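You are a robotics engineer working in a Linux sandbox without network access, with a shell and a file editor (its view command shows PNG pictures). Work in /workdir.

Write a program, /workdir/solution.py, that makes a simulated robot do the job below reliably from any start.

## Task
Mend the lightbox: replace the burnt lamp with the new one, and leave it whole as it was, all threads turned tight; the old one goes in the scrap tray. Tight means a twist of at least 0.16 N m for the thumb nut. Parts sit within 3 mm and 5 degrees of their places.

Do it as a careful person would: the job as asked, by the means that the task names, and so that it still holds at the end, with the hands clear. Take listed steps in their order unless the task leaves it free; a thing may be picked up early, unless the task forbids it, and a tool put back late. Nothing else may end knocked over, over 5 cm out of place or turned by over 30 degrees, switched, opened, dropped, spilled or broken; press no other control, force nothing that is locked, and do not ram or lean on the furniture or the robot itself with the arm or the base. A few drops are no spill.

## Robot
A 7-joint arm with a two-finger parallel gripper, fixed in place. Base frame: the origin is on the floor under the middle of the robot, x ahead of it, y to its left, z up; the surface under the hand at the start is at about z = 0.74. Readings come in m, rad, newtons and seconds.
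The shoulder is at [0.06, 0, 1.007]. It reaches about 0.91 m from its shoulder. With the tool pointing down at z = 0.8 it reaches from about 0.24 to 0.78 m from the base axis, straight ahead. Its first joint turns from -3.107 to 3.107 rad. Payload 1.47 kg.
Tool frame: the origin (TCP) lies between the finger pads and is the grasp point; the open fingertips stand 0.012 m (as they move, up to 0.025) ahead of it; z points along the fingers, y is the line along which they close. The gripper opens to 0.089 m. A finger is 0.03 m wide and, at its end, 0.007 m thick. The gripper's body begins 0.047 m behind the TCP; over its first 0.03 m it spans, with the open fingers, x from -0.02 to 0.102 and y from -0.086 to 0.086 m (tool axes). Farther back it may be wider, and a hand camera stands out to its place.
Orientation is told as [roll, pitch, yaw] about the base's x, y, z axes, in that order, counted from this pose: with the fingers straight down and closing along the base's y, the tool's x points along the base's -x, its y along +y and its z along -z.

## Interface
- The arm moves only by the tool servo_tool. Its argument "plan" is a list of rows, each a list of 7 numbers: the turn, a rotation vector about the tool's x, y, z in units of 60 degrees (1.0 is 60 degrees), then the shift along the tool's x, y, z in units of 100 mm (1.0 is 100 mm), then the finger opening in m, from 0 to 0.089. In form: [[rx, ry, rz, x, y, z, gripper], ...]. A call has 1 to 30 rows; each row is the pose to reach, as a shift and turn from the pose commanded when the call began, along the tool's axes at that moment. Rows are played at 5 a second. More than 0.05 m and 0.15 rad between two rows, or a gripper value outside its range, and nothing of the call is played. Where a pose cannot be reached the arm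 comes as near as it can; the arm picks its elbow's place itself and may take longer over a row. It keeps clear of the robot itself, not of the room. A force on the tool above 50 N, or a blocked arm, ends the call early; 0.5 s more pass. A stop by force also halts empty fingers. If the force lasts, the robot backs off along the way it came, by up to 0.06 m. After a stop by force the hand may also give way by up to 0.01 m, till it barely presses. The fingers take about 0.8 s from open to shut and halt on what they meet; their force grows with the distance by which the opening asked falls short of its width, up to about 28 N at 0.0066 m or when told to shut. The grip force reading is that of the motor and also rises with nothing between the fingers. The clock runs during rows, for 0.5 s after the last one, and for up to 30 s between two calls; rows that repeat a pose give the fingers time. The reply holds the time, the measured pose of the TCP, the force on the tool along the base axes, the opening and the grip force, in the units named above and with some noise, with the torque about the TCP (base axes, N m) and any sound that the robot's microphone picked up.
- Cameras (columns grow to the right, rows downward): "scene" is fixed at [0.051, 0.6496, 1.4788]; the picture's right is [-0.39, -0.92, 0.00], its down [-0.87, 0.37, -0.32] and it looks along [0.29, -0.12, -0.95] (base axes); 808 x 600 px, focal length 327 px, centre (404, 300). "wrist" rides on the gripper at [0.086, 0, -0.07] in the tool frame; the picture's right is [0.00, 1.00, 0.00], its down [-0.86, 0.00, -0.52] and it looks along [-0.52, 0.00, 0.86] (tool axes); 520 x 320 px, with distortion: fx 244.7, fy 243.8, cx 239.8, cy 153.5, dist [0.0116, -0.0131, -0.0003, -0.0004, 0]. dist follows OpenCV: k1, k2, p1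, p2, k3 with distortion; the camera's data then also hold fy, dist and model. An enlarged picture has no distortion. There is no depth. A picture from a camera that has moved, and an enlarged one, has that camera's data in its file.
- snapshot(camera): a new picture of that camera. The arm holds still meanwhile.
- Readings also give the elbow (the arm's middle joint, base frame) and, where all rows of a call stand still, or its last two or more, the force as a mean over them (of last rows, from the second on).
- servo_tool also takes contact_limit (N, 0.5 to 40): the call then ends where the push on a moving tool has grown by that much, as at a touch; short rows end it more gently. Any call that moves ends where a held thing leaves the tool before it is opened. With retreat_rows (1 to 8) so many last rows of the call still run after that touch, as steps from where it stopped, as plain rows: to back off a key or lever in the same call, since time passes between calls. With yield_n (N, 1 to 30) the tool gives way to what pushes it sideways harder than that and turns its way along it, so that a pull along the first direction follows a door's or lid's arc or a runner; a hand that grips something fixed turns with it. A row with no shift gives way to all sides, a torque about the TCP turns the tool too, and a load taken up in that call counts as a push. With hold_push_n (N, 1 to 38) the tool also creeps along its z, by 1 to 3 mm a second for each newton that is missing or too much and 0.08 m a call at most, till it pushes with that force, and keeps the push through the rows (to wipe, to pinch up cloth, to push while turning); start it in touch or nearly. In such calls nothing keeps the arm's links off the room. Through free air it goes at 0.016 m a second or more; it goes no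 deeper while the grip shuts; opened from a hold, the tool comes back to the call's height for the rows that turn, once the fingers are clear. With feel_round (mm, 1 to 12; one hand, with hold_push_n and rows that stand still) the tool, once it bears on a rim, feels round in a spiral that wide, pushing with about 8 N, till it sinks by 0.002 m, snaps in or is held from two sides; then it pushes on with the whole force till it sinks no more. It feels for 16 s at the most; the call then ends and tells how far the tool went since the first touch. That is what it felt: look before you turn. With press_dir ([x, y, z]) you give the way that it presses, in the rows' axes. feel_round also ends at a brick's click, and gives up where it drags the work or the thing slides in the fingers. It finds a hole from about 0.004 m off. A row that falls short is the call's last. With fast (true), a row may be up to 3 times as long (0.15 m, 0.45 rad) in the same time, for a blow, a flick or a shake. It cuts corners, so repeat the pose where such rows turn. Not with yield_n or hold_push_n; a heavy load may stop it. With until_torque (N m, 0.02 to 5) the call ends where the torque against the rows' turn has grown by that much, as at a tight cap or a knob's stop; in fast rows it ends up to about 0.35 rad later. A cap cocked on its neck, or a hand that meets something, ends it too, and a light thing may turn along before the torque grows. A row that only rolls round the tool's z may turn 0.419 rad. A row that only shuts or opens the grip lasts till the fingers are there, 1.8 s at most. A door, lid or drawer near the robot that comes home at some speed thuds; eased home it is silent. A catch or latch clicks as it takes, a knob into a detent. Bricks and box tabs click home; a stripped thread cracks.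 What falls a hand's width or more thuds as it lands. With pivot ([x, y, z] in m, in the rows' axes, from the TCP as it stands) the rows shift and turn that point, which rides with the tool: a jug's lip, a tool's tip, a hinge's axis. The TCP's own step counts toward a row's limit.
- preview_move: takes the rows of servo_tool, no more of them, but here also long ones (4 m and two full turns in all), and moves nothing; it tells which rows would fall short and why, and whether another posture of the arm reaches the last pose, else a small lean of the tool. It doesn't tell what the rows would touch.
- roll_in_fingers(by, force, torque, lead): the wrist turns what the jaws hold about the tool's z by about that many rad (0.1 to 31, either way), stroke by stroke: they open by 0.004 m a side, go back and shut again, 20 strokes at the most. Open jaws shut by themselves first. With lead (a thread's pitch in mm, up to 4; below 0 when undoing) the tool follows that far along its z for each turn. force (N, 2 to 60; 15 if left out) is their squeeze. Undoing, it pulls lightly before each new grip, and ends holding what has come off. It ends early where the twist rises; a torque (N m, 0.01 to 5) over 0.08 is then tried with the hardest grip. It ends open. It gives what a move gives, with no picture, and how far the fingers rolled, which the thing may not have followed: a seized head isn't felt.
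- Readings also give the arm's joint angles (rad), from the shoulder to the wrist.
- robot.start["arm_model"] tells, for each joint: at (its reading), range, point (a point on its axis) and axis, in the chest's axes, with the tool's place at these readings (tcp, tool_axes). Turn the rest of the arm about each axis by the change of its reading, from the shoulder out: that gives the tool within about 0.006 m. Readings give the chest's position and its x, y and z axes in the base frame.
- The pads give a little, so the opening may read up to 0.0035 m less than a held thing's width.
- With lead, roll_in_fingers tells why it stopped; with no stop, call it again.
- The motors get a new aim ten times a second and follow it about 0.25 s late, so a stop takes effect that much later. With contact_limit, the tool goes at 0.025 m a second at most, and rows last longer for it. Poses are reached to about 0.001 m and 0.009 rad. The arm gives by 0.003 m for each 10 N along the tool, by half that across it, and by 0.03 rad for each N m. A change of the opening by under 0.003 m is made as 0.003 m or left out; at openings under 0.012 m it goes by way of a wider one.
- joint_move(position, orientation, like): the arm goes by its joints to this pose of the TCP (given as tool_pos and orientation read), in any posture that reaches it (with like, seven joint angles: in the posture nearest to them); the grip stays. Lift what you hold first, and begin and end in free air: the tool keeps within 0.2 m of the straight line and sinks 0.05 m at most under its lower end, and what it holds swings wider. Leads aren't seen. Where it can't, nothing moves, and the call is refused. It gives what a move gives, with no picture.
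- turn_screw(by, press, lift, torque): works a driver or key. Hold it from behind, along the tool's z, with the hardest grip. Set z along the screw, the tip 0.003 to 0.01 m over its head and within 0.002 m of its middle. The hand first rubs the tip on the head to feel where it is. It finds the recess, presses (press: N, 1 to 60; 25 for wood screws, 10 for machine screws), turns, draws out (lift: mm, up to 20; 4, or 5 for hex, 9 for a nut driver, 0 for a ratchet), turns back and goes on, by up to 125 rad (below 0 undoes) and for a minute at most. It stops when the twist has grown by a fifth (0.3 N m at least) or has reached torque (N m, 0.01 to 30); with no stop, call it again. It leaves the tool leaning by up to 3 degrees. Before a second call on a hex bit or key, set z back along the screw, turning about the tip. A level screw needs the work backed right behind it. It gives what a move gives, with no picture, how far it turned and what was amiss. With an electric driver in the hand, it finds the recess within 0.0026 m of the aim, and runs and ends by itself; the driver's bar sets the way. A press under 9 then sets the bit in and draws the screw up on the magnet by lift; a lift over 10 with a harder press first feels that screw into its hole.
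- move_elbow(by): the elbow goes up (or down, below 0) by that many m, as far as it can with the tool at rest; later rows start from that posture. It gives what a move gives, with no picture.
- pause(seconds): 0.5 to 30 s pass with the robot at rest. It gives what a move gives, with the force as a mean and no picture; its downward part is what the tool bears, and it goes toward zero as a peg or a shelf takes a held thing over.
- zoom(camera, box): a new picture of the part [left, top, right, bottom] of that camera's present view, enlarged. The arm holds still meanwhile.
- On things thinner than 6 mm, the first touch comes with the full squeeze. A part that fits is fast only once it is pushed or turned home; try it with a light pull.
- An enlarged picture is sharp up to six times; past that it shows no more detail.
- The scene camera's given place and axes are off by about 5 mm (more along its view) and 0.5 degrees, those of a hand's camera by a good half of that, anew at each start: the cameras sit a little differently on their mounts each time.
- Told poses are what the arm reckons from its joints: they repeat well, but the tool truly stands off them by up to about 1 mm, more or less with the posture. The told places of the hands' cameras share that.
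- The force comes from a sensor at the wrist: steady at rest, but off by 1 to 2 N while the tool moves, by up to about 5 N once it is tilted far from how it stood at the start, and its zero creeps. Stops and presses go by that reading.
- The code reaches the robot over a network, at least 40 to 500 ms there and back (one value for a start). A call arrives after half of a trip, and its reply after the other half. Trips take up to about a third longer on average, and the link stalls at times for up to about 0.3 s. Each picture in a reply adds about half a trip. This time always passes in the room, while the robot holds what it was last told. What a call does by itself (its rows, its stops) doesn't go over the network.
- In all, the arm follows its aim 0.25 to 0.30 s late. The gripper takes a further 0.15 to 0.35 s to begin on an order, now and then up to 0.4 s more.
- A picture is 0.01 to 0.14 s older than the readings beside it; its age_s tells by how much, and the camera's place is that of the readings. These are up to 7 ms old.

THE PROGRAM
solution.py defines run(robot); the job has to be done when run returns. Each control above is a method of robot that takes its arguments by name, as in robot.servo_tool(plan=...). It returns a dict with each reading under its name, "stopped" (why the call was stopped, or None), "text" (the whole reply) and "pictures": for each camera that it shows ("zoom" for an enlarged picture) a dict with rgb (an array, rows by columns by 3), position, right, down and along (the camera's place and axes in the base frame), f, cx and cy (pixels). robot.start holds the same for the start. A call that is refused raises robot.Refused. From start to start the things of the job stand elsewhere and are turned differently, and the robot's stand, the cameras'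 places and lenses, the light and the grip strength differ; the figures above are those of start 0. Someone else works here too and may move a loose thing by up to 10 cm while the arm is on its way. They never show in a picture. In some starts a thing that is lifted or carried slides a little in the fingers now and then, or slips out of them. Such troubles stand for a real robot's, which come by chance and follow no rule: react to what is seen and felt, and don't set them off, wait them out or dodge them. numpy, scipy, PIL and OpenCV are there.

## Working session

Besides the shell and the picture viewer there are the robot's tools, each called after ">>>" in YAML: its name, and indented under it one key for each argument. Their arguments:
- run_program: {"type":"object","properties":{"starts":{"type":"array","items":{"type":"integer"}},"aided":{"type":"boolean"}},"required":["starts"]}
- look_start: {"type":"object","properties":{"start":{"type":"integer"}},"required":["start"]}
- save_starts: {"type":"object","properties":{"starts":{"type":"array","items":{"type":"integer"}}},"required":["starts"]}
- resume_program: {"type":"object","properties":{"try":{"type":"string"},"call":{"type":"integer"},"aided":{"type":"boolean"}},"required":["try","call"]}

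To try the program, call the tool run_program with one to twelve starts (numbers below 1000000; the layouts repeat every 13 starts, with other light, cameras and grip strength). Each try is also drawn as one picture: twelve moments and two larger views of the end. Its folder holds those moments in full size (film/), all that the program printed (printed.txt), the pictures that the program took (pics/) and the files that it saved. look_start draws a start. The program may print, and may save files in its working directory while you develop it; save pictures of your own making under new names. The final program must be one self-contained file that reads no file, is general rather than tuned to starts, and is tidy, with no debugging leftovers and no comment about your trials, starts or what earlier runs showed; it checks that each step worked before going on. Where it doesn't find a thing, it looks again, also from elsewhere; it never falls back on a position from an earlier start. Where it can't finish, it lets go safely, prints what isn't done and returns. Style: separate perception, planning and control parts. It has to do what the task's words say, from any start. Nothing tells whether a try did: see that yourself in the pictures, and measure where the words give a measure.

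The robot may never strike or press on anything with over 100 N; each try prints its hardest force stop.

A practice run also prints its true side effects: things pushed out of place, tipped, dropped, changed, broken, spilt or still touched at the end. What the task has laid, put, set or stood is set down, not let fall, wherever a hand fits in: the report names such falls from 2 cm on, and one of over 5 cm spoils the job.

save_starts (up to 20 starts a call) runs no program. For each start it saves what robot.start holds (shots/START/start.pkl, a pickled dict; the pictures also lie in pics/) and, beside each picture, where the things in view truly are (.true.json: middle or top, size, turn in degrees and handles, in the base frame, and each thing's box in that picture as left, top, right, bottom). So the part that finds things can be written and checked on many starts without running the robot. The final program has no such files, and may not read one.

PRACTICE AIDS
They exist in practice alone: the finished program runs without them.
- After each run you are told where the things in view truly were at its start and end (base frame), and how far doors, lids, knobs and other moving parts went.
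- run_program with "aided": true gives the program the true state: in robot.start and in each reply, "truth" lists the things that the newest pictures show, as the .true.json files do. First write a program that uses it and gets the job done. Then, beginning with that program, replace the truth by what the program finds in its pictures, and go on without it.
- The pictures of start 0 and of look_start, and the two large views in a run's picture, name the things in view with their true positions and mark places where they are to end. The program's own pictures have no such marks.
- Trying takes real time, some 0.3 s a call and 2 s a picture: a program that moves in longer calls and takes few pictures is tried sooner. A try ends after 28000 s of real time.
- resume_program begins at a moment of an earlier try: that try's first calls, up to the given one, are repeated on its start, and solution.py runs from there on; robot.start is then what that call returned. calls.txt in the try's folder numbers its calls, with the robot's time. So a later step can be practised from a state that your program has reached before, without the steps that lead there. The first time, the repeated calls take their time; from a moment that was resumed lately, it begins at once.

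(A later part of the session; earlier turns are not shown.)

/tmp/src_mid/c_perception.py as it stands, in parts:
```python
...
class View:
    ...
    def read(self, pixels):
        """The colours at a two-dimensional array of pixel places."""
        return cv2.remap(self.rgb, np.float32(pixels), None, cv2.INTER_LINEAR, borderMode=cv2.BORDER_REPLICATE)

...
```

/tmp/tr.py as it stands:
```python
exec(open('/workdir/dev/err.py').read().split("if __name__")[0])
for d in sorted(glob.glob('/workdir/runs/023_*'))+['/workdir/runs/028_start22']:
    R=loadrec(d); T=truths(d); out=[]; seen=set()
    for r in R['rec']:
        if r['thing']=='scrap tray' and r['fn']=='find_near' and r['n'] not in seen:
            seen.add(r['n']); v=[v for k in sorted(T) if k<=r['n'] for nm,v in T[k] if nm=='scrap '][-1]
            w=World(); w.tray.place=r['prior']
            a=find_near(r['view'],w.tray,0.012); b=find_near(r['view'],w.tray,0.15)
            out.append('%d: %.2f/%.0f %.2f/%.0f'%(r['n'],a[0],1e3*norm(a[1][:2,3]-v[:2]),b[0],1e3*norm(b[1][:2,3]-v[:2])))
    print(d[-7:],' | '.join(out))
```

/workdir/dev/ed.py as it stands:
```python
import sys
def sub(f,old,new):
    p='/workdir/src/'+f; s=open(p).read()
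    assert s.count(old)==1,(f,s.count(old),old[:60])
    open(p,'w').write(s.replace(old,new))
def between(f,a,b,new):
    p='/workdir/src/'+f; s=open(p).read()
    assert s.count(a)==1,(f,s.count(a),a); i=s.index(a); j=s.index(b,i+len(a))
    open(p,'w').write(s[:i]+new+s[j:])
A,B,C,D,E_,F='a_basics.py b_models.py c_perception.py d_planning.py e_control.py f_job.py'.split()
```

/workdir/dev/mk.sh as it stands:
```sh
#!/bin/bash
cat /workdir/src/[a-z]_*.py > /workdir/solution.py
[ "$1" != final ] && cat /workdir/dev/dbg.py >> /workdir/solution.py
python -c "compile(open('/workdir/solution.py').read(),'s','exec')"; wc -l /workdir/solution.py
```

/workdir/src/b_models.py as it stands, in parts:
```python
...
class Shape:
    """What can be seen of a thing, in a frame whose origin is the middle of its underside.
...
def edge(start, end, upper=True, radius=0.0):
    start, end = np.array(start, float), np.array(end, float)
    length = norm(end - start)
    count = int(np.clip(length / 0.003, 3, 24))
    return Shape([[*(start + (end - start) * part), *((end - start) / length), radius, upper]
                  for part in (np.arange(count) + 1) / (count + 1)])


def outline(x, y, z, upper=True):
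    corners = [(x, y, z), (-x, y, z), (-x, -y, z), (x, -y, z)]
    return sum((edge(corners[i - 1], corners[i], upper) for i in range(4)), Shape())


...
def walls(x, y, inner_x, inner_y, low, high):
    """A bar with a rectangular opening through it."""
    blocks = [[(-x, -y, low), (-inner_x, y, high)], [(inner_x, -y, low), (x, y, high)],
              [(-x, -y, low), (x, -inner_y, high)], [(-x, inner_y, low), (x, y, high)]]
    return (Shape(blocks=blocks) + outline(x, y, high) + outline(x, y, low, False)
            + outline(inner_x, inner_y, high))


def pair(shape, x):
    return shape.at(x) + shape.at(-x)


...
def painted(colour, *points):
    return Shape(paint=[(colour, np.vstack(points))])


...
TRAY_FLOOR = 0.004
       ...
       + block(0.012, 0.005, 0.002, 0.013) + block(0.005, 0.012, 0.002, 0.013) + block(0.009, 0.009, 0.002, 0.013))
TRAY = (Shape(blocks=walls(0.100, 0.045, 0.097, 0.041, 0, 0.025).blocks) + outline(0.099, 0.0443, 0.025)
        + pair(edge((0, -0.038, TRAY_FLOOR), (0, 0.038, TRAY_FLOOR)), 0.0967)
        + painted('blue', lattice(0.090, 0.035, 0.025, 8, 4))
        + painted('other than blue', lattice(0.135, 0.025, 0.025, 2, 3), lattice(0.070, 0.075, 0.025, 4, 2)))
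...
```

```bash
cd /workdir; python - <<'E'
exec(open('/workdir/dev/ed.py').read())
between(B,"TRAY = (Shape(","        + painted('blue'","""TRAY = (Shape(blocks=walls(0.0986, 0.0434, 0.098, 0.0428, 0, 0.025).blocks) + outline(0.0985, 0.0432, 0.025)
        + pair(edge((0, -0.038, TRAY_FLOOR), (0, 0.038, TRAY_FLOOR)), 0.098)
""")
E
python /tmp/tr.py | sed -E 's/[0-9]+: //g' | cut -c1-260
```

```text
start13 0.91/1 0.92/1 | 0.93/1 0.93/1
start14 0.86/2 0.87/2 | 0.25/36 0.75/2 | 0.62/2 0.67/1 | 0.27/15 0.83/2 | 0.75/2 0.75/2 | 0.25/14 0.73/2 | 0.87/2 0.86/2 | 0.25/15 0.72/2 | 0.73/1 0.73/1 | 0.81/1 0.81/1 | 0.36/23 0.74/2 | 0.75/2 0.74/4 | 0.36/23 0.73/1 | 0.75/5 0.75/5 | 0.35/23 0.72/2 | 0.87/
start15 0.76/1 0.80/1 | 0.77/2 0.77/2
start16 0.90/2 0.93/2 | 0.90/2 0.90/2 | 0.84/0 0.84/0
start17 0.88/3 0.88/3 | 0.41/16 0.77/2 | 0.86/3 0.86/3 | 0.88/3 0.77/2 | 0.42/25 0.72/2 | 0.87/3 0.88/2 | 0.42/25 0.74/1 | 0.85/3 0.85/3
start18 0.90/2 0.90/2 | 0.91/1 0.91/1
start19 0.80/2 0.80/2 | 0.79/1 0.79/1
start20 0.85/4 0.85/4 | 0.89/2 0.89/2
start21 0.84/2 0.84/2 | 0.92/1 0.92/1 | 0.42/26 0.87/1 | 0.90/1 0.88/1
start22 0.91/1 0.91/1 | 0.89/2 0.89/2 | 0.40/24 0.83/2 | 0.79/2 0.79/2
start23 0.71/2 0.69/2 | 0.81/1 0.78/2
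start24 0.89/2 0.88/2 | 0.32/35 0.88/3 | 0.88/2 0.88/2 | 0.91/2 0.91/2
start22 0.12/15 0.90/2 | 0.89/1 0.89/1 | 0.35/29 0.77/2 | 0.89/1 0.89/1 | 0.81/1 0.81/1
```

```bash
cd /workdir; dev/mk.sh; SLIP=0.002 python dev/mock.py 9 3 2>&1 | tail; rm -rf /tmp/src_029; cp -r src /tmp/src_029
```

```text
2159 /workdir/solution.py
== layout 9
The lightbox is mended.
calls 345 sim 738.7 real 14
   min spare 0.015 max roll 2.22 bend 0.33 slid
== layout 3
Mishap: it slipped out of the fingers
The lightbox is mended.
calls 350 sim 753.6 real 14
   min spare 0.033 max roll 2.16 bend 0.35 
```

>>> run_program:
  starts: [25,26,27,28,29,30,31,32,33,34,35,36]
  aided: true

```text
start 25: the program ran to its end; ended at 955 s after 332 calls; force stops 0; side effects: none; picture: runs/029_start25/film.png
truly, at the start (base frame, m): lightbox housing middle [0.632, 0.003, 0.768], turned -25.0 degrees; new lamp middle [0.715, 0.206, 0.75], turned -45.0 degrees; sign face middle [0.632, 0.003, 0.765], turned -25.0 degrees; face frame middle [0.632, 0.003, 0.779], turned -25.0 degrees; thumb nut middle [0.535, 0.048, 0.791], turned -25.0 degrees; thumb nut middle [0.728, -0.041, 0.791], turned -25.0 degrees; scrap tray top [0.525, 0.278, 0.744], turned -45.0 degrees; brown mailer right inner wall middle [0.358, 0.367, 0.741], turned to 0.0 degrees (shut 90.0, open 0.0); scrap tray middle [0.525, 0.278, 0.752], turned -45.0 degrees; brown mailer right front ear middle [0.239, 0.356, 0.741], turned to -0.0 degrees (shut 90.0, open 0.0); brown mailer right wall top middle [0.334, 0.391, 0.741], turned to 0.0 degrees (shut 90.0, open 0.0); brown mailer right outer wall middle [0.309, 0.415, 0.741], turned to 0.0 degrees (shut 90.0, open 0.0); brown mailer right back ear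 middle [0.369, 0.486, 0.741], turned to 0.0 degrees (shut 90.0, open 0.0)
truly, at the end (base frame, m): lightbox housing middle [0.635, -0.001, 0.768], turned -25.0 degrees; sign face middle [0.635, -0.002, 0.765], turned -25.0 degrees; face frame middle [0.635, -0.002, 0.779], turned -25.0 degrees; thumb nut middle [0.539, 0.044, 0.791], turned -64.0 degrees; thumb nut middle [0.731, -0.046, 0.791], turned 2.0 degrees; burnt lamp middle [0.527, 0.278, 0.754], turned 44.0 degrees; scrap tray top [0.525, 0.278, 0.744], turned -45.0 degrees; scrap tray middle [0.525, 0.278, 0.752], turned -45.0 degrees
truly, parts that move: brown mailer right inner wall turns from 90 (shut) to 0 (open) degrees: 0 at the start, 0 to 0 on the way, 0 at the end; brown mailer right front ear turns from 90 (shut) to 0 (open) degrees: -0 at the start, -0 to -0 on the way, -0 at the end; brown mailer right wall top turns from 90 (shut) to 0 (open) degrees: 0 at the start, 0 to 0 on the way, 0 at the end; brown mailer right outer wall turns from 90 (shut) to 0 (open) degrees: 0 at the start, 0 to 0 on the way, 0 at the end; brown mailer right back ear turns from 90 (shut) to 0 (open) degrees: 0 at the start, 0 to 0 on the way, 0 at the end; brown mailer right lid wing turns from 90 (shut) to 0 (open) degrees: 0 at the start, 0 to 0 on the way, 0 at the end; brown mailer front wall turns from 90 (shut) to 0 (open) degrees: 0 at the start, 0 to 0 on the way, 0 at the end; brown mailer back wall turns from 90 (shut) to 0 (open) degrees: -0 at the start, -0 to -0 on the way, -0 at the end
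The lightbox is mended.
calls 332 sim 954.9 real 946

start 26: the program ran to its end; ended at 1061 s after 369 calls; force stops 0; side effects: none; picture: runs/029_start26/film.png
truly, at the start (base frame, m): lightbox housing middle [0.442, 0.549, 0.768], turned -14.0 degrees; new lamp middle [0.673, 0.468, 0.75], turned -91.0 degrees; sign face middle [0.442, 0.549, 0.765], turned -14.0 degrees; face frame middle [0.442, 0.549, 0.779], turned -14.0 degrees; thumb nut middle [0.339, 0.575, 0.791], turned -14.0 degrees; thumb nut middle [0.545, 0.524, 0.791], turned -14.0 degrees; scrap tray top [0.225, 0.518, 0.744], turned 0.0 degrees; scrap tray middle [0.225, 0.518, 0.752], turned 0.0 degrees
truly, at the end (base frame, m): lightbox housing middle [0.442, 0.549, 0.768], turned -14.0 degrees; sign face middle [0.441, 0.549, 0.765], turned -14.0 degrees; face frame middle [0.442, 0.549, 0.779], turned -14.0 degrees; thumb nut middle [0.339, 0.575, 0.791], turned -45.0 degrees; thumb nut middle [0.545, 0.523, 0.791], turned -40.0 degrees; burnt lamp middle [0.226, 0.517, 0.754], turned 90.0 degrees; scrap tray top [0.225, 0.518, 0.744], turned 0.0 degrees; scrap tray middle [0.225, 0.518, 0.752], turned 0.0 degrees; brown mailer right inner wall middle [0.044, 0.462, 0.741], turned to 0.0 degrees (shut 90.0, open 0.0); brown mailer right wall top middle [0.01, 0.462, 0.741], turned to 0.0 degrees (shut 90.0, open 0.0)
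truly, parts that move: brown mailer right inner wall turns from 90 (shut) to 0 (open) degrees: 0 at the start, 0 to 0 on the way, 0 at the end; brown mailer right wall top turns from 90 (shut) to 0 (open) degrees: 0 at the start, 0 to 0 on the way, 0 at the end; brown mailer right outer wall turns from 90 (shut) to 0 (open) degrees: 0 at the start, 0 to 0 on the way, 0 at the end; brown mailer right back ear turns from 90 (shut) to 0 (open) degrees: 0 at the start, 0 to 0 on the way, 0 at the end; brown mailer right lid wing turns from 90 (shut) to 0 (open) degrees: 0 at the start, 0 to 0 on the way, 0 at the end; brown mailer right front ear turns from 90 (shut) to 0 (open) degrees: -0 at the start, -0 to -0 on the way, -0 at the end; brown mailer back wall turns from 90 (shut) to 0 (open) degrees: -0 at the start, -0 to -0 on the way, -0 at the end; brown mailer front wall turns from 90 (shut) to 0 (open) degrees: 0 at the start, 0 to 0 on the way, 0 at the end
The lightbox is mended.
calls 369 sim 1060.7 real 986

start 27: the program ran to its end; ended at 988 s after 352 calls; force stops 0; side effects: none; picture: runs/029_start27/film.png
truly, at the start (base frame, m): lightbox housing middle [0.631, 0.099, 0.768], turned -20.0 degrees; new lamp middle [0.845, 0.035, 0.75], turned -155.0 degrees; sign face middle [0.631, 0.099, 0.765], turned -20.0 degrees; face frame middle [0.631, 0.099, 0.779], turned -20.0 degrees; thumb nut middle [0.531, 0.136, 0.791], turned -20.0 degrees; thumb nut middle [0.731, 0.063, 0.791], turned -20.0 degrees; scrap tray top [0.455, 0.278, 0.744], turned -45.0 degrees; scrap tray middle [0.455, 0.278, 0.752], turned -45.0 degrees; brown mailer right inner wall middle [0.287, 0.367, 0.741], turned to 0.0 degrees (shut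 90.0, open 0.0); brown mailer right wall top middle [0.263, 0.391, 0.741], turned to 0.0 degrees (shut 90.0, open 0.0)
truly, at the end (base frame, m): lightbox housing middle [0.63, 0.098, 0.768], turned -20.0 degrees; sign face middle [0.63, 0.097, 0.765], turned -19.0 degrees; face frame middle [0.63, 0.098, 0.779], turned -20.0 degrees; thumb nut middle [0.53, 0.133, 0.791], turned -26.0 degrees; thumb nut middle [0.73, 0.062, 0.791], turned -14.0 degrees; burnt lamp middle [0.455, 0.279, 0.754], turned 45.0 degrees; scrap tray top [0.455, 0.278, 0.744], turned -45.0 degrees; scrap tray middle [0.455, 0.278, 0.752], turned -45.0 degrees
truly, parts that move: brown mailer right inner wall turns from 90 (shut) to 0 (open) degrees: 0 at the start, 0 to 0 on the way, 0 at the end; brown mailer right wall top turns from 90 (shut) to 0 (open) degrees: 0 at the start, 0 to 0 on the way, 0 at the end; brown mailer right back ear turns from 90 (shut) to 0 (open) degrees: 0 at the start, 0 to 0 on the way, 0 at the end; brown mailer right lid wing turns from 90 (shut) to 0 (open) degrees: 0 at the start, 0 to 0 on the way, 0 at the end; brown mailer right outer wall turns from 90 (shut) to 0 (open) degrees: 0 at the start, 0 to 0 on the way, 0 at the end; brown mailer right front ear turns from 90 (shut) to 0 (open) degrees: -0 at the start, -0 to -0 on the way, -0 at the end; brown mailer back wall turns from 90 (shut) to 0 (open) degrees: -0 at the start, -0 to -0 on the way, -0 at the end; brown mailer front wall turns from 90 (shut) to 0 (open) degrees: 0 at the start, 0 to 0 on the way, 0 at the end
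The lightbox is mended.
calls 352 sim 988.1 real 966

start 28: the program ran to its end; ended at 988 s after 357 calls; force stops 0; side effects: none; picture: runs/029_start28/film.png
truly, at the start (base frame, m): lightbox housing middle [0.712, 0.123, 0.768], turned -5.0 degrees; new lamp middle [0.64, -0.059, 0.75], turned 149.0 degrees; sign face middle [0.712, 0.123, 0.765], turned -5.0 degrees; face frame middle [0.712, 0.123, 0.779], turned -5.0 degrees; thumb nut middle [0.606, 0.132, 0.791], turned -5.0 degrees; thumb nut middle [0.817, 0.114, 0.791], turned -5.0 degrees; scrap tray top [0.49, 0.243, 0.744], turned -45.0 degrees; scrap tray middle [0.49, 0.243, 0.752], turned -45.0 degrees
truly, at the end (base frame, m): lightbox housing middle [0.712, 0.122, 0.768], turned -5.0 degrees; sign face middle [0.712, 0.122, 0.765], turned -5.0 degrees; face frame middle [0.712, 0.122, 0.779], turned -5.0 degrees; thumb nut middle [0.606, 0.131, 0.791], turned 8.0 degrees; thumb nut middle [0.818, 0.113, 0.791], turned -7.0 degrees; burnt lamp middle [0.489, 0.244, 0.754], turned 45.0 degrees; scrap tray top [0.49, 0.243, 0.744], turned -45.0 degrees; scrap tray middle [0.49, 0.243, 0.752], turned -45.0 degrees; brown mailer right inner wall middle [0.323, 0.331, 0.741], turned to 0.0 degrees (shut 90.0, open 0.0); brown mailer right wall top middle [0.299, 0.355, 0.741], turned to 0.0 degrees (shut 90.0, open 0.0); brown mailer right outer wall middle [0.274, 0.38, 0.741], turned to 0.0 degrees (shut 90.0, open 0.0); brown mailer right front ear middle [0.204, 0.321, 0.741], turned to -0.0 degrees (shut 90.0, open 0.0)
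truly, parts that move: brown mailer right inner wall turns from 90 (shut) to 0 (open) degrees: 0 at the start, 0 to 0 on the way, 0 at the end; brown mailer right wall top turns from 90 (shut) to 0 (open) degrees: 0 at the start, 0 to 0 on the way, 0 at the end; brown mailer right back ear turns from 90 (shut) to 0 (open) degrees: 0 at the start, 0 to 0 on the way, 0 at the end; brown mailer right lid wing turns from 90 (shut) to 0 (open) degrees: 0 at the start, 0 to 0 on the way, 0 at the end; brown mailer right outer wall turns from 90 (shut) to 0 (open) degrees: 0 at the start, 0 to 0 on the way, 0 at the end; brown mailer right front ear turns from 90 (shut) to 0 (open) degrees: -0 at the start, -0 to -0 on the way, -0 at the end; brown mailer back wall turns from 90 (shut) to 0 (open) degrees: -0 at the start, -0 to -0 on the way, -0 at the end; brown mailer lid turns from 90 (shut) to 0 (open) degrees: -0 at the start, -0 to -0 on the way, -0 at the end
The lightbox is mended.
calls 357 sim 987.8 real 970

start 29: the program ran to its end; ended at 1123 s after 389 calls; force stops 0; side effects: none; picture: runs/029_start29/film.png
truly, at the start (base frame, m): lightbox housing middle [0.643, 0.233, 0.768], turned -81.0 degrees; new lamp middle [0.722, 0.03, 0.75], turned -154.0 degrees; sign face middle [0.643, 0.233, 0.765], turned -81.0 degrees; face frame middle [0.643, 0.233, 0.779], turned -81.0 degrees; thumb nut middle [0.626, 0.337, 0.791], turned -81.0 degrees; thumb nut middle [0.66, 0.128, 0.791], turned -81.0 degrees; scrap tray top [0.384, 0.349, 0.744], turned -45.0 degrees; scrap tray middle [0.384, 0.349, 0.752], turned -45.0 degrees; brown mailer right inner wall middle [0.217, 0.437, 0.741], turned to 0.0 degrees (shut 90.0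, open 0.0); brown mailer right wall top middle [0.193, 0.462, 0.741], turned to 0.0 degrees (shut 90.0, open 0.0); brown mailer right outer wall middle [0.168, 0.486, 0.741], turned to 0.0 degrees (shut 90.0, open 0.0); brown mailer right back ear middle [0.227, 0.556, 0.741], turned to 0.0 degrees (shut 90.0, open 0.0); brown mailer right lid wing middle [0.285, 0.631, 0.741], turned to 0.0 degrees (shut 90.0, open 0.0)
truly, at the end (base frame, m): lightbox housing middle [0.642, 0.233, 0.768], turned -81.0 degrees; sign face middle [0.642, 0.233, 0.765], turned -81.0 degrees; face frame middle [0.641, 0.233, 0.779], turned -81.0 degrees; thumb nut middle [0.625, 0.337, 0.791], turned -73.0 degrees; thumb nut middle [0.659, 0.128, 0.791], turned -89.0 degrees; burnt lamp middle [0.385, 0.35, 0.754], turned -135.0 degrees; scrap tray top [0.384, 0.349, 0.744], turned -45.0 degrees; scrap tray middle [0.384, 0.349, 0.752], turned -45.0 degrees; brown mailer right inner wall middle [0.217, 0.437, 0.741], turned to 0.0 degrees (shut 90.0, open 0.0)
truly, parts that move: brown mailer right inner wall turns from 90 (shut) to 0 (open) degrees: 0 at the start, 0 to 0 on the way, 0 at the end; brown mailer right wall top turns from 90 (shut) to 0 (open) degrees: 0 at the start, 0 to 0 on the way, 0 at the end; brown mailer right outer wall turns from 90 (shut) to 0 (open) degrees: 0 at the start, 0 to 0 on the way, 0 at the end; brown mailer right back ear turns from 90 (shut) to 0 (open) degrees: 0 at the start, 0 to 0 on the way, 0 at the end; brown mailer right lid wing turns from 90 (shut) to 0 (open) degrees: 0 at the start, 0 to 0 on the way, 0 at the end; brown mailer back wall turns from 90 (shut) to 0 (open) degrees: -0 at the start, -0 to -0 on the way, -0 at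 the end; brown mailer lid turns from 90 (shut) to 0 (open) degrees: -0 at the start, -0 to -0 on the way, -0 at the end; brown mailer right front ear turns from 90 (shut) to 0 (open) degrees: -0 at the start, -0 to -0 on the way, -0 at the end
Mishap: it slipped out of the fingers
The lightbox is mended.
calls 389 sim 1122.9 real 1083

start 30: the program ran to its end; ended at 1059 s after 385 calls; force stops 0; side effects: none; picture: runs/029_start30/film.png
truly, at the start (base frame, m): lightbox housing middle [0.709, 0.06, 0.768], turned 0.0 degrees; new lamp middle [0.886, -0.097, 0.75], turned 68.0 degrees; sign face middle [0.709, 0.06, 0.765], turned 0.0 degrees; face frame middle [0.709, 0.06, 0.779], turned 0.0 degrees; thumb nut middle [0.603, 0.06, 0.791], turned 0.0 degrees; thumb nut middle [0.815, 0.06, 0.791], turned 0.0 degrees; scrap tray top [0.525, 0.207, 0.744], turned -45.0 degrees; scrap tray middle [0.525, 0.207, 0.752], turned -45.0 degrees; brown mailer right inner wall middle [0.358, 0.296, 0.741], turned to 0.0 degrees (shut 90.0, open 0.0); brown mailer right wall top middle [0.334, 0.32, 0.741], turned to 0.0 degrees (shut 90.0, open 0.0); brown mailer right front ear middle [0.239, 0.285, 0.741], turned to -0.0 degrees (shut 90.0, open 0.0); brown mailer right outer wall middle [0.309, 0.345, 0.741], turned to 0.0 degrees (shut 90.0, open 0.0)
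truly, at the end (base frame, m): lightbox housing middle [0.709, 0.06, 0.768], turned 0.0 degrees; sign face middle [0.709, 0.06, 0.765], turned 0.0 degrees; face frame middle [0.71, 0.06, 0.779], turned 0.0 degrees; thumb nut middle [0.603, 0.06, 0.791], turned -6.0 degrees; thumb nut middle [0.815, 0.06, 0.791], turned 1.0 degrees; burnt lamp middle [0.526, 0.209, 0.754], turned 45.0 degrees; scrap tray top [0.525, 0.207, 0.744], turned -45.0 degrees; scrap tray middle [0.525, 0.207, 0.752], turned -45.0 degrees; brown mailer right inner wall middle [0.358, 0.296, 0.741], turned to 0.0 degrees (shut 90.0, open 0.0); brown mailer right wall top middle [0.334, 0.32, 0.741], turned to 0.0 degrees (shut 90.0, open 0.0); brown mailer right outer wall middle [0.309, 0.345, 0.741], turned to 0.0 degrees (shut 90.0, open 0.0); brown mailer right front ear middle [0.239, 0.285, 0.741], turned to -0.0 degrees (shut 90.0, open 0.0); brown mailer right back ear middle [0.369, 0.415, 0.741], turned to 0.0 degrees (shut 90.0, open 0.0); leaflet middle [0.872, 0.276, 0.873], turned -43.0 degrees
truly, parts that move: brown mailer right inner wall turns from 90 (shut) to 0 (open) degrees: 0 at the start, 0 to 0 on the way, 0 at the end; brown mailer right wall top turns from 90 (shut) to 0 (open) degrees: 0 at the start, 0 to 0 on the way, 0 at the end; brown mailer right front ear turns from 90 (shut) to 0 (open) degrees: -0 at the start, -0 to -0 on the way, -0 at the end; brown mailer right outer wall turns from 90 (shut) to 0 (open) degrees: 0 at the start, 0 to 0 on the way, 0 at the end; brown mailer right back ear turns from 90 (shut) to 0 (open) degrees: 0 at the start, 0 to 0 on the way, 0 at the end; brown mailer right lid wing turns from 90 (shut) to 0 (open) degrees: 0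 at the start, 0 to 0 on the way, 0 at the end; brown mailer back wall turns from 90 (shut) to 0 (open) degrees: -0 at the start, -0 to -0 on the way, -0 at the end; brown mailer lid turns from 90 (shut) to 0 (open) degrees: -0 at the start, -0 to -0 on the way, -0 at the end
Mishap: the fingers did not get the face frame
The lightbox is mended.
calls 385 sim 1058.6 real 1037

start 31: the program ran to its end; ended at 973 s after 369 calls; force stops 0; side effects: none; picture: runs/029_start31/film.png
truly, at the start (base frame, m): lightbox housing middle [0.698, 0.063, 0.768], turned 19.0 degrees; new lamp middle [0.838, -0.027, 0.75], turned -120.0 degrees; sign face middle [0.698, 0.063, 0.765], turned 19.0 degrees; face frame middle [0.698, 0.063, 0.779], turned 19.0 degrees; thumb nut middle [0.598, 0.029, 0.791], turned 19.0 degrees; thumb nut middle [0.799, 0.097, 0.791], turned 19.0 degrees; scrap tray top [0.561, 0.243, 0.744], turned -45.0 degrees
truly, at the end (base frame, m): lightbox housing middle [0.699, 0.062, 0.768], turned 18.0 degrees; sign face middle [0.698, 0.062, 0.765], turned 19.0 degrees; face frame middle [0.698, 0.062, 0.779], turned 19.0 degrees; thumb nut middle [0.598, 0.029, 0.791], turned 13.0 degrees; thumb nut middle [0.799, 0.096, 0.791], turned 4.0 degrees; burnt lamp middle [0.56, 0.244, 0.754], turned 45.0 degrees; scrap tray top [0.561, 0.243, 0.744], turned -45.0 degrees; scrap tray middle [0.561, 0.243, 0.752], turned -45.0 degrees; brown mailer right inner wall middle [0.394, 0.331, 0.741], turned to 0.0 degrees (shut 90.0, open 0.0); brown mailer right wall top middle [0.369, 0.355, 0.741], turned to 0.0 degrees (shut 90.0, open 0.0); brown mailer right front ear middle [0.274, 0.321, 0.741], turned to -0.0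 degrees (shut 90.0, open 0.0); brown mailer right outer wall middle [0.345, 0.38, 0.741], turned to 0.0 degrees (shut 90.0, open 0.0)
truly, parts that move: brown mailer right inner wall turns from 90 (shut) to 0 (open) degrees: 0 at the start, 0 to 0 on the way, 0 at the end; brown mailer right wall top turns from 90 (shut) to 0 (open) degrees: 0 at the start, 0 to 0 on the way, 0 at the end; brown mailer right back ear turns from 90 (shut) to 0 (open) degrees: 0 at the start, 0 to 0 on the way, 0 at the end; brown mailer right outer wall turns from 90 (shut) to 0 (open) degrees: 0 at the start, 0 to 0 on the way, 0 at the end; brown mailer right lid wing turns from 90 (shut) to 0 (open) degrees: 0 at the start, 0 to 0 on the way, 0 at the end; brown mailer right front ear turns from 90 (shut) to 0 (open) degrees: -0 at the start, -0 to -0 on the way, -0 at the end; brown mailer back wall turns from 90 (shut) to 0 (open) degrees: -0 at the start, -0 to -0 on the way, -0 at the end; brown mailer front wall turns from 90 (shut) to 0 (open) degrees: 0 at the start, 0 to 0 on the way, 0 at the end
The lightbox is mended.
calls 369 sim 972.7 real 978

start 32: the program ran to its end; ended at 1035 s after 346 calls; force stops 0; side effects: none; picture: runs/029_start32/film.png
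truly, at the start (base frame, m): lightbox housing middle [0.553, 0.182, 0.768], turned -34.0 degrees; new lamp middle [0.75, 0.223, 0.75], turned -81.0 degrees; sign face middle [0.553, 0.182, 0.765], turned -34.0 degrees; face frame middle [0.553, 0.182, 0.779], turned -34.0 degrees; thumb nut middle [0.465, 0.241, 0.791], turned -34.0 degrees; thumb nut middle [0.641, 0.122, 0.791], turned -34.0 degrees; scrap tray top [0.455, 0.419, 0.744], turned -45.0 degrees; scrap tray middle [0.455, 0.419, 0.752], turned -45.0 degrees
truly, at the end (base frame, m): lightbox housing middle [0.553, 0.182, 0.768], turned -34.0 degrees; sign face middle [0.552, 0.182, 0.765], turned -33.0 degrees; face frame middle [0.552, 0.183, 0.779], turned -33.0 degrees; thumb nut middle [0.464, 0.241, 0.791], turned -32.0 degrees; thumb nut middle [0.641, 0.124, 0.791], turned -10.0 degrees; burnt lamp middle [0.455, 0.421, 0.754], turned 45.0 degrees; scrap tray top [0.455, 0.419, 0.744], turned -45.0 degrees; scrap tray middle [0.455, 0.419, 0.752], turned -45.0 degrees
truly, parts that move: brown mailer right inner wall turns from 90 (shut) to 0 (open) degrees: 0 at the start, 0 to 0 on the way, 0 at the end; brown mailer right wall top turns from 90 (shut) to 0 (open) degrees: 0 at the start, 0 to 0 on the way, 0 at the end; brown mailer right outer wall turns from 90 (shut) to 0 (open) degrees: 0 at the start, 0 to 0 on the way, 0 at the end; brown mailer right back ear turns from 90 (shut) to 0 (open) degrees: 0 at the start, 0 to 0 on the way, 0 at the end; brown mailer right front ear turns from 90 (shut) to 0 (open) degrees: -0 at the start, -0 to -0 on the way, -0 at the end; brown mailer right lid wing turns from 90 (shut) to 0 (open) degrees: 0 at the start, 0 to 0 on the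 way, 0 at the end; brown mailer back wall turns from 90 (shut) to 0 (open) degrees: -0 at the start, -0 to -0 on the way, -0 at the end; brown mailer front wall turns from 90 (shut) to 0 (open) degrees: 0 at the start, 0 to 0 on the way, 0 at the end
The lightbox is mended.
calls 346 sim 1034.6 real 983

start 33: the program ran to its end; ended at 991 s after 366 calls; force stops 0; side effects: none; picture: runs/029_start33/film.png
truly, at the start (base frame, m): lightbox housing middle [0.728, -0.108, 0.768], turned -63.0 degrees; new lamp middle [0.909, -0.006, 0.75], turned 22.0 degrees; sign face middle [0.728, -0.108, 0.765], turned -63.0 degrees; face frame middle [0.728, -0.108, 0.779], turned -63.0 degrees; thumb nut middle [0.68, -0.013, 0.791], turned -63.0 degrees; thumb nut middle [0.777, -0.202, 0.791], turned -63.0 degrees; scrap tray top [0.557, 0.096, 0.744], turned 123.0 degrees; scrap tray middle [0.557, 0.096, 0.752], turned 123.0 degrees; brown mailer right inner wall middle [0.394, 0.261, 0.741], turned to 0.0 degrees (shut 90.0, open 0.0); brown mailer right wall top middle [0.369, 0.285, 0.741], turned to 0.0 degrees (shut 90.0, open 0.0); brown mailer right outer wall middle [0.345, 0.309, 0.741], turned to 0.0 degrees (shut 90.0, open 0.0); brown mailer right front ear middle [0.274, 0.25, 0.741], turned to -0.0 degrees (shut 90.0, open 0.0); brown mailer right back ear middle [0.404, 0.38, 0.741], turned to 0.0 degrees (shut 90.0, open 0.0); brown mailer right lid wing middle [0.462, 0.454, 0.741], turned to 0.0 degrees (shut 90.0, open 0.0); brown mailer front wall middle [0.184, 0.339, 0.741], turned to 0.0 degrees (shut 90.0, open 0.0); brown mailer middle [0.249, 0.405, 0.741], turned -45.0 degrees
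truly, at the end (base frame, m): lightbox housing middle [0.729, -0.108, 0.768], turned -63.0 degrees; sign face middle [0.728, -0.108, 0.765], turned -63.0 degrees; face frame middle [0.729, -0.109, 0.779], turned -63.0 degrees; thumb nut middle [0.68, -0.014, 0.791], turned -64.0 degrees; thumb nut middle [0.777, -0.203, 0.791], turned -85.0 degrees; burnt lamp middle [0.557, 0.098, 0.754], turned 35.0 degrees; scrap tray top [0.557, 0.096, 0.744], turned 123.0 degrees; scrap tray middle [0.557, 0.096, 0.752], turned 123.0 degrees
truly, parts that move: brown mailer right inner wall turns from 90 (shut) to 0 (open) degrees: 0 at the start, 0 to 0 on the way, 0 at the end; brown mailer right wall top turns from 90 (shut) to 0 (open) degrees: 0 at the start, 0 to 0 on the way, 0 at the end; brown mailer right outer wall turns from 90 (shut) to 0 (open) degrees: 0 at the start, 0 to 0 on the way, 0 at the end; brown mailer right front ear turns from 90 (shut) to 0 (open) degrees: -0 at the start, -0 to -0 on the way, -0 at the end; brown mailer right back ear turns from 90 (shut) to 0 (open) degrees: 0 at the start, 0 to 0 on the way, 0 at the end; brown mailer right lid wing turns from 90 (shut) to 0 (open) degrees: 0 at the start, 0 to 0 on the way, 0 at the end; brown mailer front wall turns from 90 (shut) to 0 (open) degrees: 0 at the start, 0 to 0 on the way, 0 at the end; brown mailer lid turns from 90 (shut) to 0 (open) degrees: -0 at the start, -0 to -0 on the way, -0 at the end
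The lightbox is mended.
calls 366 sim 991.0 real 938

start 34: the program ran to its end; ended at 1141 s after 384 calls; force stops 0; side effects: none; picture: runs/029_start34/film.png
truly, at the start (base frame, m): lightbox housing middle [0.318, 0.603, 0.768], turned 17.0 degrees; new lamp middle [0.378, 0.408, 0.75], turned -14.0 degrees; sign face middle [0.318, 0.603, 0.765], turned 17.0 degrees; face frame middle [0.318, 0.603, 0.779], turned 17.0 degrees; thumb nut middle [0.217, 0.571, 0.791], turned 17.0 degrees; thumb nut middle [0.419, 0.635, 0.791], turned 17.0 degrees; scrap tray top [0.068, 0.531, 0.744], turned 169.0 degrees; brown mailer right inner wall middle [-0.156, 0.463, 0.741], turned to 0.0 degrees (shut 90.0, open 0.0); brown mailer right wall top middle [-0.19, 0.463, 0.741], turned to 0.0 degrees (shut 90.0, open 0.0); brown mailer right outer wall middle [-0.225, 0.463, 0.741], turned to 0.0 degrees (shut 90.0, open 0.0); scrap tray middle [0.068, 0.531, 0.752], turned 169.0 degrees; brown mailer right front ear middle [-0.233, 0.371, 0.741], turned to -0.0 degrees (shut 90.0, open 0.0); brown mailer right back ear middle [-0.232, 0.554, 0.741], turned to 0.0 degrees (shut 90.0, open 0.0); brown mailer right lid wing middle [-0.244, 0.648, 0.741], turned to 0.0 degrees (shut 90.0, open 0.0); brown mailer middle [-0.36, 0.463, 0.741], turned 0.0 degrees; brown mailer front wall middle [-0.36, 0.37, 0.741], turned to 0.0 degrees (shut 90.0, open 0.0)
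truly, at the end (base frame, m): lightbox housing middle [0.318, 0.604, 0.768], turned 18.0 degrees; sign face middle [0.318, 0.604, 0.765], turned 17.0 degrees; face frame middle [0.318, 0.604, 0.779], turned 18.0 degrees; thumb nut middle [0.217, 0.572, 0.791], turned 35.0 degrees; thumb nut middle [0.419, 0.636, 0.791], turned 35.0 degrees; burnt lamp middle [0.067, 0.532, 0.754], turned 80.0 degrees; scrap tray top [0.068, 0.531, 0.744], turned 169.0 degrees; scrap tray middle [0.068, 0.531, 0.752], turned 169.0 degrees; leaflet middle [0.246, 0.822, 0.873], turned -7.0 degrees
truly, parts that move: brown mailer right inner wall turns from 90 (shut) to 0 (open) degrees: 0 at the start, 0 to 0 on the way, 0 at the end; brown mailer right wall top turns from 90 (shut) to 0 (open) degrees: 0 at the start, 0 to 0 on the way, 0 at the end; brown mailer right outer wall turns from 90 (shut) to 0 (open) degrees: 0 at the start, 0 to 0 on the way, 0 at the end; brown mailer right front ear turns from 90 (shut) to 0 (open) degrees: -0 at the start, -0 to -0 on the way, -0 at the end; brown mailer right back ear turns from 90 (shut) to 0 (open) degrees: 0 at the start, 0 to 0 on the way, 0 at the end; brown mailer right lid wing turns from 90 (shut) to 0 (open) degrees: 0 at the start, 0 to 0 on the way, 0 at the end; brown mailer front wall turns from 90 (shut) to 0 (open) degrees: 0 at the start, 0 to 0 on the way, 0 at the end; brown mailer back wall turns from 90 (shut) to 0 (open) degrees: -0 at the start, -0 to -0 on the way, -0 at the end
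Mishap: the fingers did not get the sign face
The lightbox is mended.
calls 384 sim 1140.4 real 1132

start 35: the program ran to its end; ended at 1075 s after 393 calls; force stops 0; side effects: none; picture: runs/029_start35/film.png
truly, at the start (base frame, m): lightbox housing middle [0.749, 0.144, 0.768], turned -46.0 degrees; new lamp middle [0.895, -0.066, 0.75], turned 28.0 degrees; sign face middle [0.749, 0.144, 0.765], turned -46.0 degrees; face frame middle [0.749, 0.144, 0.779], turned -46.0 degrees; thumb nut middle [0.676, 0.221, 0.791], turned -46.0 degrees; thumb nut middle [0.823, 0.067, 0.791], turned -46.0 degrees; scrap tray top [0.561, 0.243, 0.744], turned -45.0 degrees; brown mailer right inner wall middle [0.394, 0.331, 0.741], turned to 0.0 degrees (shut 90.0, open 0.0); scrap tray middle [0.561, 0.243, 0.752], turned -45.0 degrees; brown mailer right front ear middle [0.274, 0.321, 0.741], turned to -0.0 degrees (shut 90.0, open 0.0); brown mailer right wall top middle [0.369, 0.355, 0.741], turned to 0.0 degrees (shut 90.0, open 0.0); brown mailer right outer wall middle [0.345, 0.38, 0.741], turned to 0.0 degrees (shut 90.0, open 0.0)
truly, at the end (base frame, m): lightbox housing middle [0.749, 0.143, 0.768], turned -46.0 degrees; sign face middle [0.749, 0.144, 0.765], turned -46.0 degrees; face frame middle [0.749, 0.144, 0.779], turned -46.0 degrees; thumb nut middle [0.676, 0.22, 0.791], turned -55.0 degrees; thumb nut middle [0.822, 0.067, 0.791], turned -46.0 degrees; burnt lamp middle [0.562, 0.245, 0.754], turned 46.0 degrees; scrap tray top [0.561, 0.242, 0.744], turned -45.0 degrees; scrap tray middle [0.561, 0.242, 0.752], turned -45.0 degrees; brown mailer right inner wall middle [0.394, 0.331, 0.741], turned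 to 0.0 degrees (shut 90.0, open 0.0); brown mailer right wall top middle [0.369, 0.355, 0.741], turned to 0.0 degrees (shut 90.0, open 0.0); brown mailer right front ear middle [0.274, 0.321, 0.741], turned to -0.0 degrees (shut 90.0, open 0.0); brown mailer right outer wall middle [0.345, 0.38, 0.741], turned to 0.0 degrees (shut 90.0, open 0.0)
truly, parts that move: brown mailer right inner wall turns from 90 (shut) to 0 (open) degrees: 0 at the start, 0 to 0 on the way, 0 at the end; brown mailer right front ear turns from 90 (shut) to 0 (open) degrees: -0 at the start, -0 to -0 on the way, -0 at the end; brown mailer right wall top turns from 90 (shut) to 0 (open) degrees: 0 at the start, 0 to 0 on the way, 0 at the end; brown mailer right outer wall turns from 90 (shut) to 0 (open) degrees: 0 at the start, 0 to 0 on the way, 0 at the end; brown mailer right back ear turns from 90 (shut) to 0 (open) degrees: 0 at the start, 0 to 0 on the way, 0 at the end; brown mailer right lid wing turns from 90 (shut) to 0 (open) degrees: 0 at the start, 0 to 0 on the way, 0 at the end; brown mailer back wall turns from 90 (shut) to 0 (open) degrees: -0 at the start, -0 to -0 on the way, -0 at the end; brown mailer front wall turns from 90 (shut) to 0 (open) degrees: 0 at the start, 0 to 0 on the way, 0 at the end
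Mishap: the fingers did not get the face frame
The lightbox is mended.
calls 393 sim 1075.4 real 1050

start 36: the program ran to its end; ended at 948 s after 352 calls; force stops 0; side effects: none; picture: runs/029_start36/film.png
truly, at the start (base frame, m): lightbox housing middle [0.644, -0.085, 0.768], turned -29.0 degrees; new lamp middle [0.718, 0.078, 0.75], turned 79.0 degrees; sign face middle [0.644, -0.085, 0.765], turned -29.0 degrees; face frame middle [0.644, -0.085, 0.779], turned -29.0 degrees; thumb nut middle [0.551, -0.034, 0.791], turned -29.0 degrees; thumb nut middle [0.736, -0.136, 0.791], turned -29.0 degrees; scrap tray top [0.607, 0.207, 0.744], turned 127.0 degrees; brown mailer right inner wall middle [0.323, 0.331, 0.741], turned to 0.0 degrees (shut 90.0, open 0.0); brown mailer right wall top middle [0.299, 0.355, 0.741], turned to 0.0 degrees (shut 90.0, open 0.0); brown mailer right outer wall middle [0.274, 0.38, 0.741], turned to 0.0 degrees (shut 90.0, open 0.0); brown mailer right front ear middle [0.204, 0.321, 0.741], turned to -0.0 degrees (shut 90.0, open 0.0); brown mailer right back ear middle [0.333, 0.45, 0.741], turned to 0.0 degrees (shut 90.0, open 0.0); scrap tray middle [0.607, 0.207, 0.752], turned 127.0 degrees; brown mailer right lid wing middle [0.391, 0.525, 0.741], turned to 0.0 degrees (shut 90.0, open 0.0); brown mailer middle [0.178, 0.476, 0.741], turned -45.0 degrees; brown mailer front wall middle [0.113, 0.41, 0.741], turned to 0.0 degrees (shut 90.0, open 0.0)
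truly, at the end (base frame, m): lightbox housing middle [0.644, -0.085, 0.768], turned -29.0 degrees; sign face middle [0.643, -0.085, 0.765], turned -29.0 degrees; face frame middle [0.643, -0.085, 0.779], turned -29.0 degrees; thumb nut middle [0.551, -0.034, 0.791], turned -20.0 degrees; thumb nut middle [0.737, -0.135, 0.791], turned -22.0 degrees; burnt lamp middle [0.608, 0.209, 0.754], turned 37.0 degrees; scrap tray top [0.607, 0.207, 0.744], turned 127.0 degrees; scrap tray middle [0.607, 0.207, 0.752], turned 127.0 degrees
truly, parts that move: brown mailer right inner wall turns from 90 (shut) to 0 (open) degrees: 0 at the start, 0 to 0 on the way, 0 at the end; brown mailer right wall top turns from 90 (shut) to 0 (open) degrees: 0 at the start, 0 to 0 on the way, 0 at the end; brown mailer right outer wall turns from 90 (shut) to 0 (open) degrees: 0 at the start, 0 to 0 on the way, 0 at the end; brown mailer right front ear turns from 90 (shut) to 0 (open) degrees: -0 at the start, -0 to -0 on the way, -0 at the end; brown mailer right back ear turns from 90 (shut) to 0 (open) degrees: 0 at the start, 0 to 0 on the way, 0 at the end; brown mailer right lid wing turns from 90 (shut) to 0 (open) degrees: 0 at the start, 0 to 0 on the way, 0 at the end; brown mailer front wall turns from 90 (shut) to 0 (open) degrees: 0 at the start, 0 to 0 on the way, 0 at the end; brown mailer lid turns from 90 (shut) to 0 (open) degrees: -0 at the start, -0 to -0 on the way, -0 at the end
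The lightbox is mended.
calls 352 sim 947.9 real 938
```

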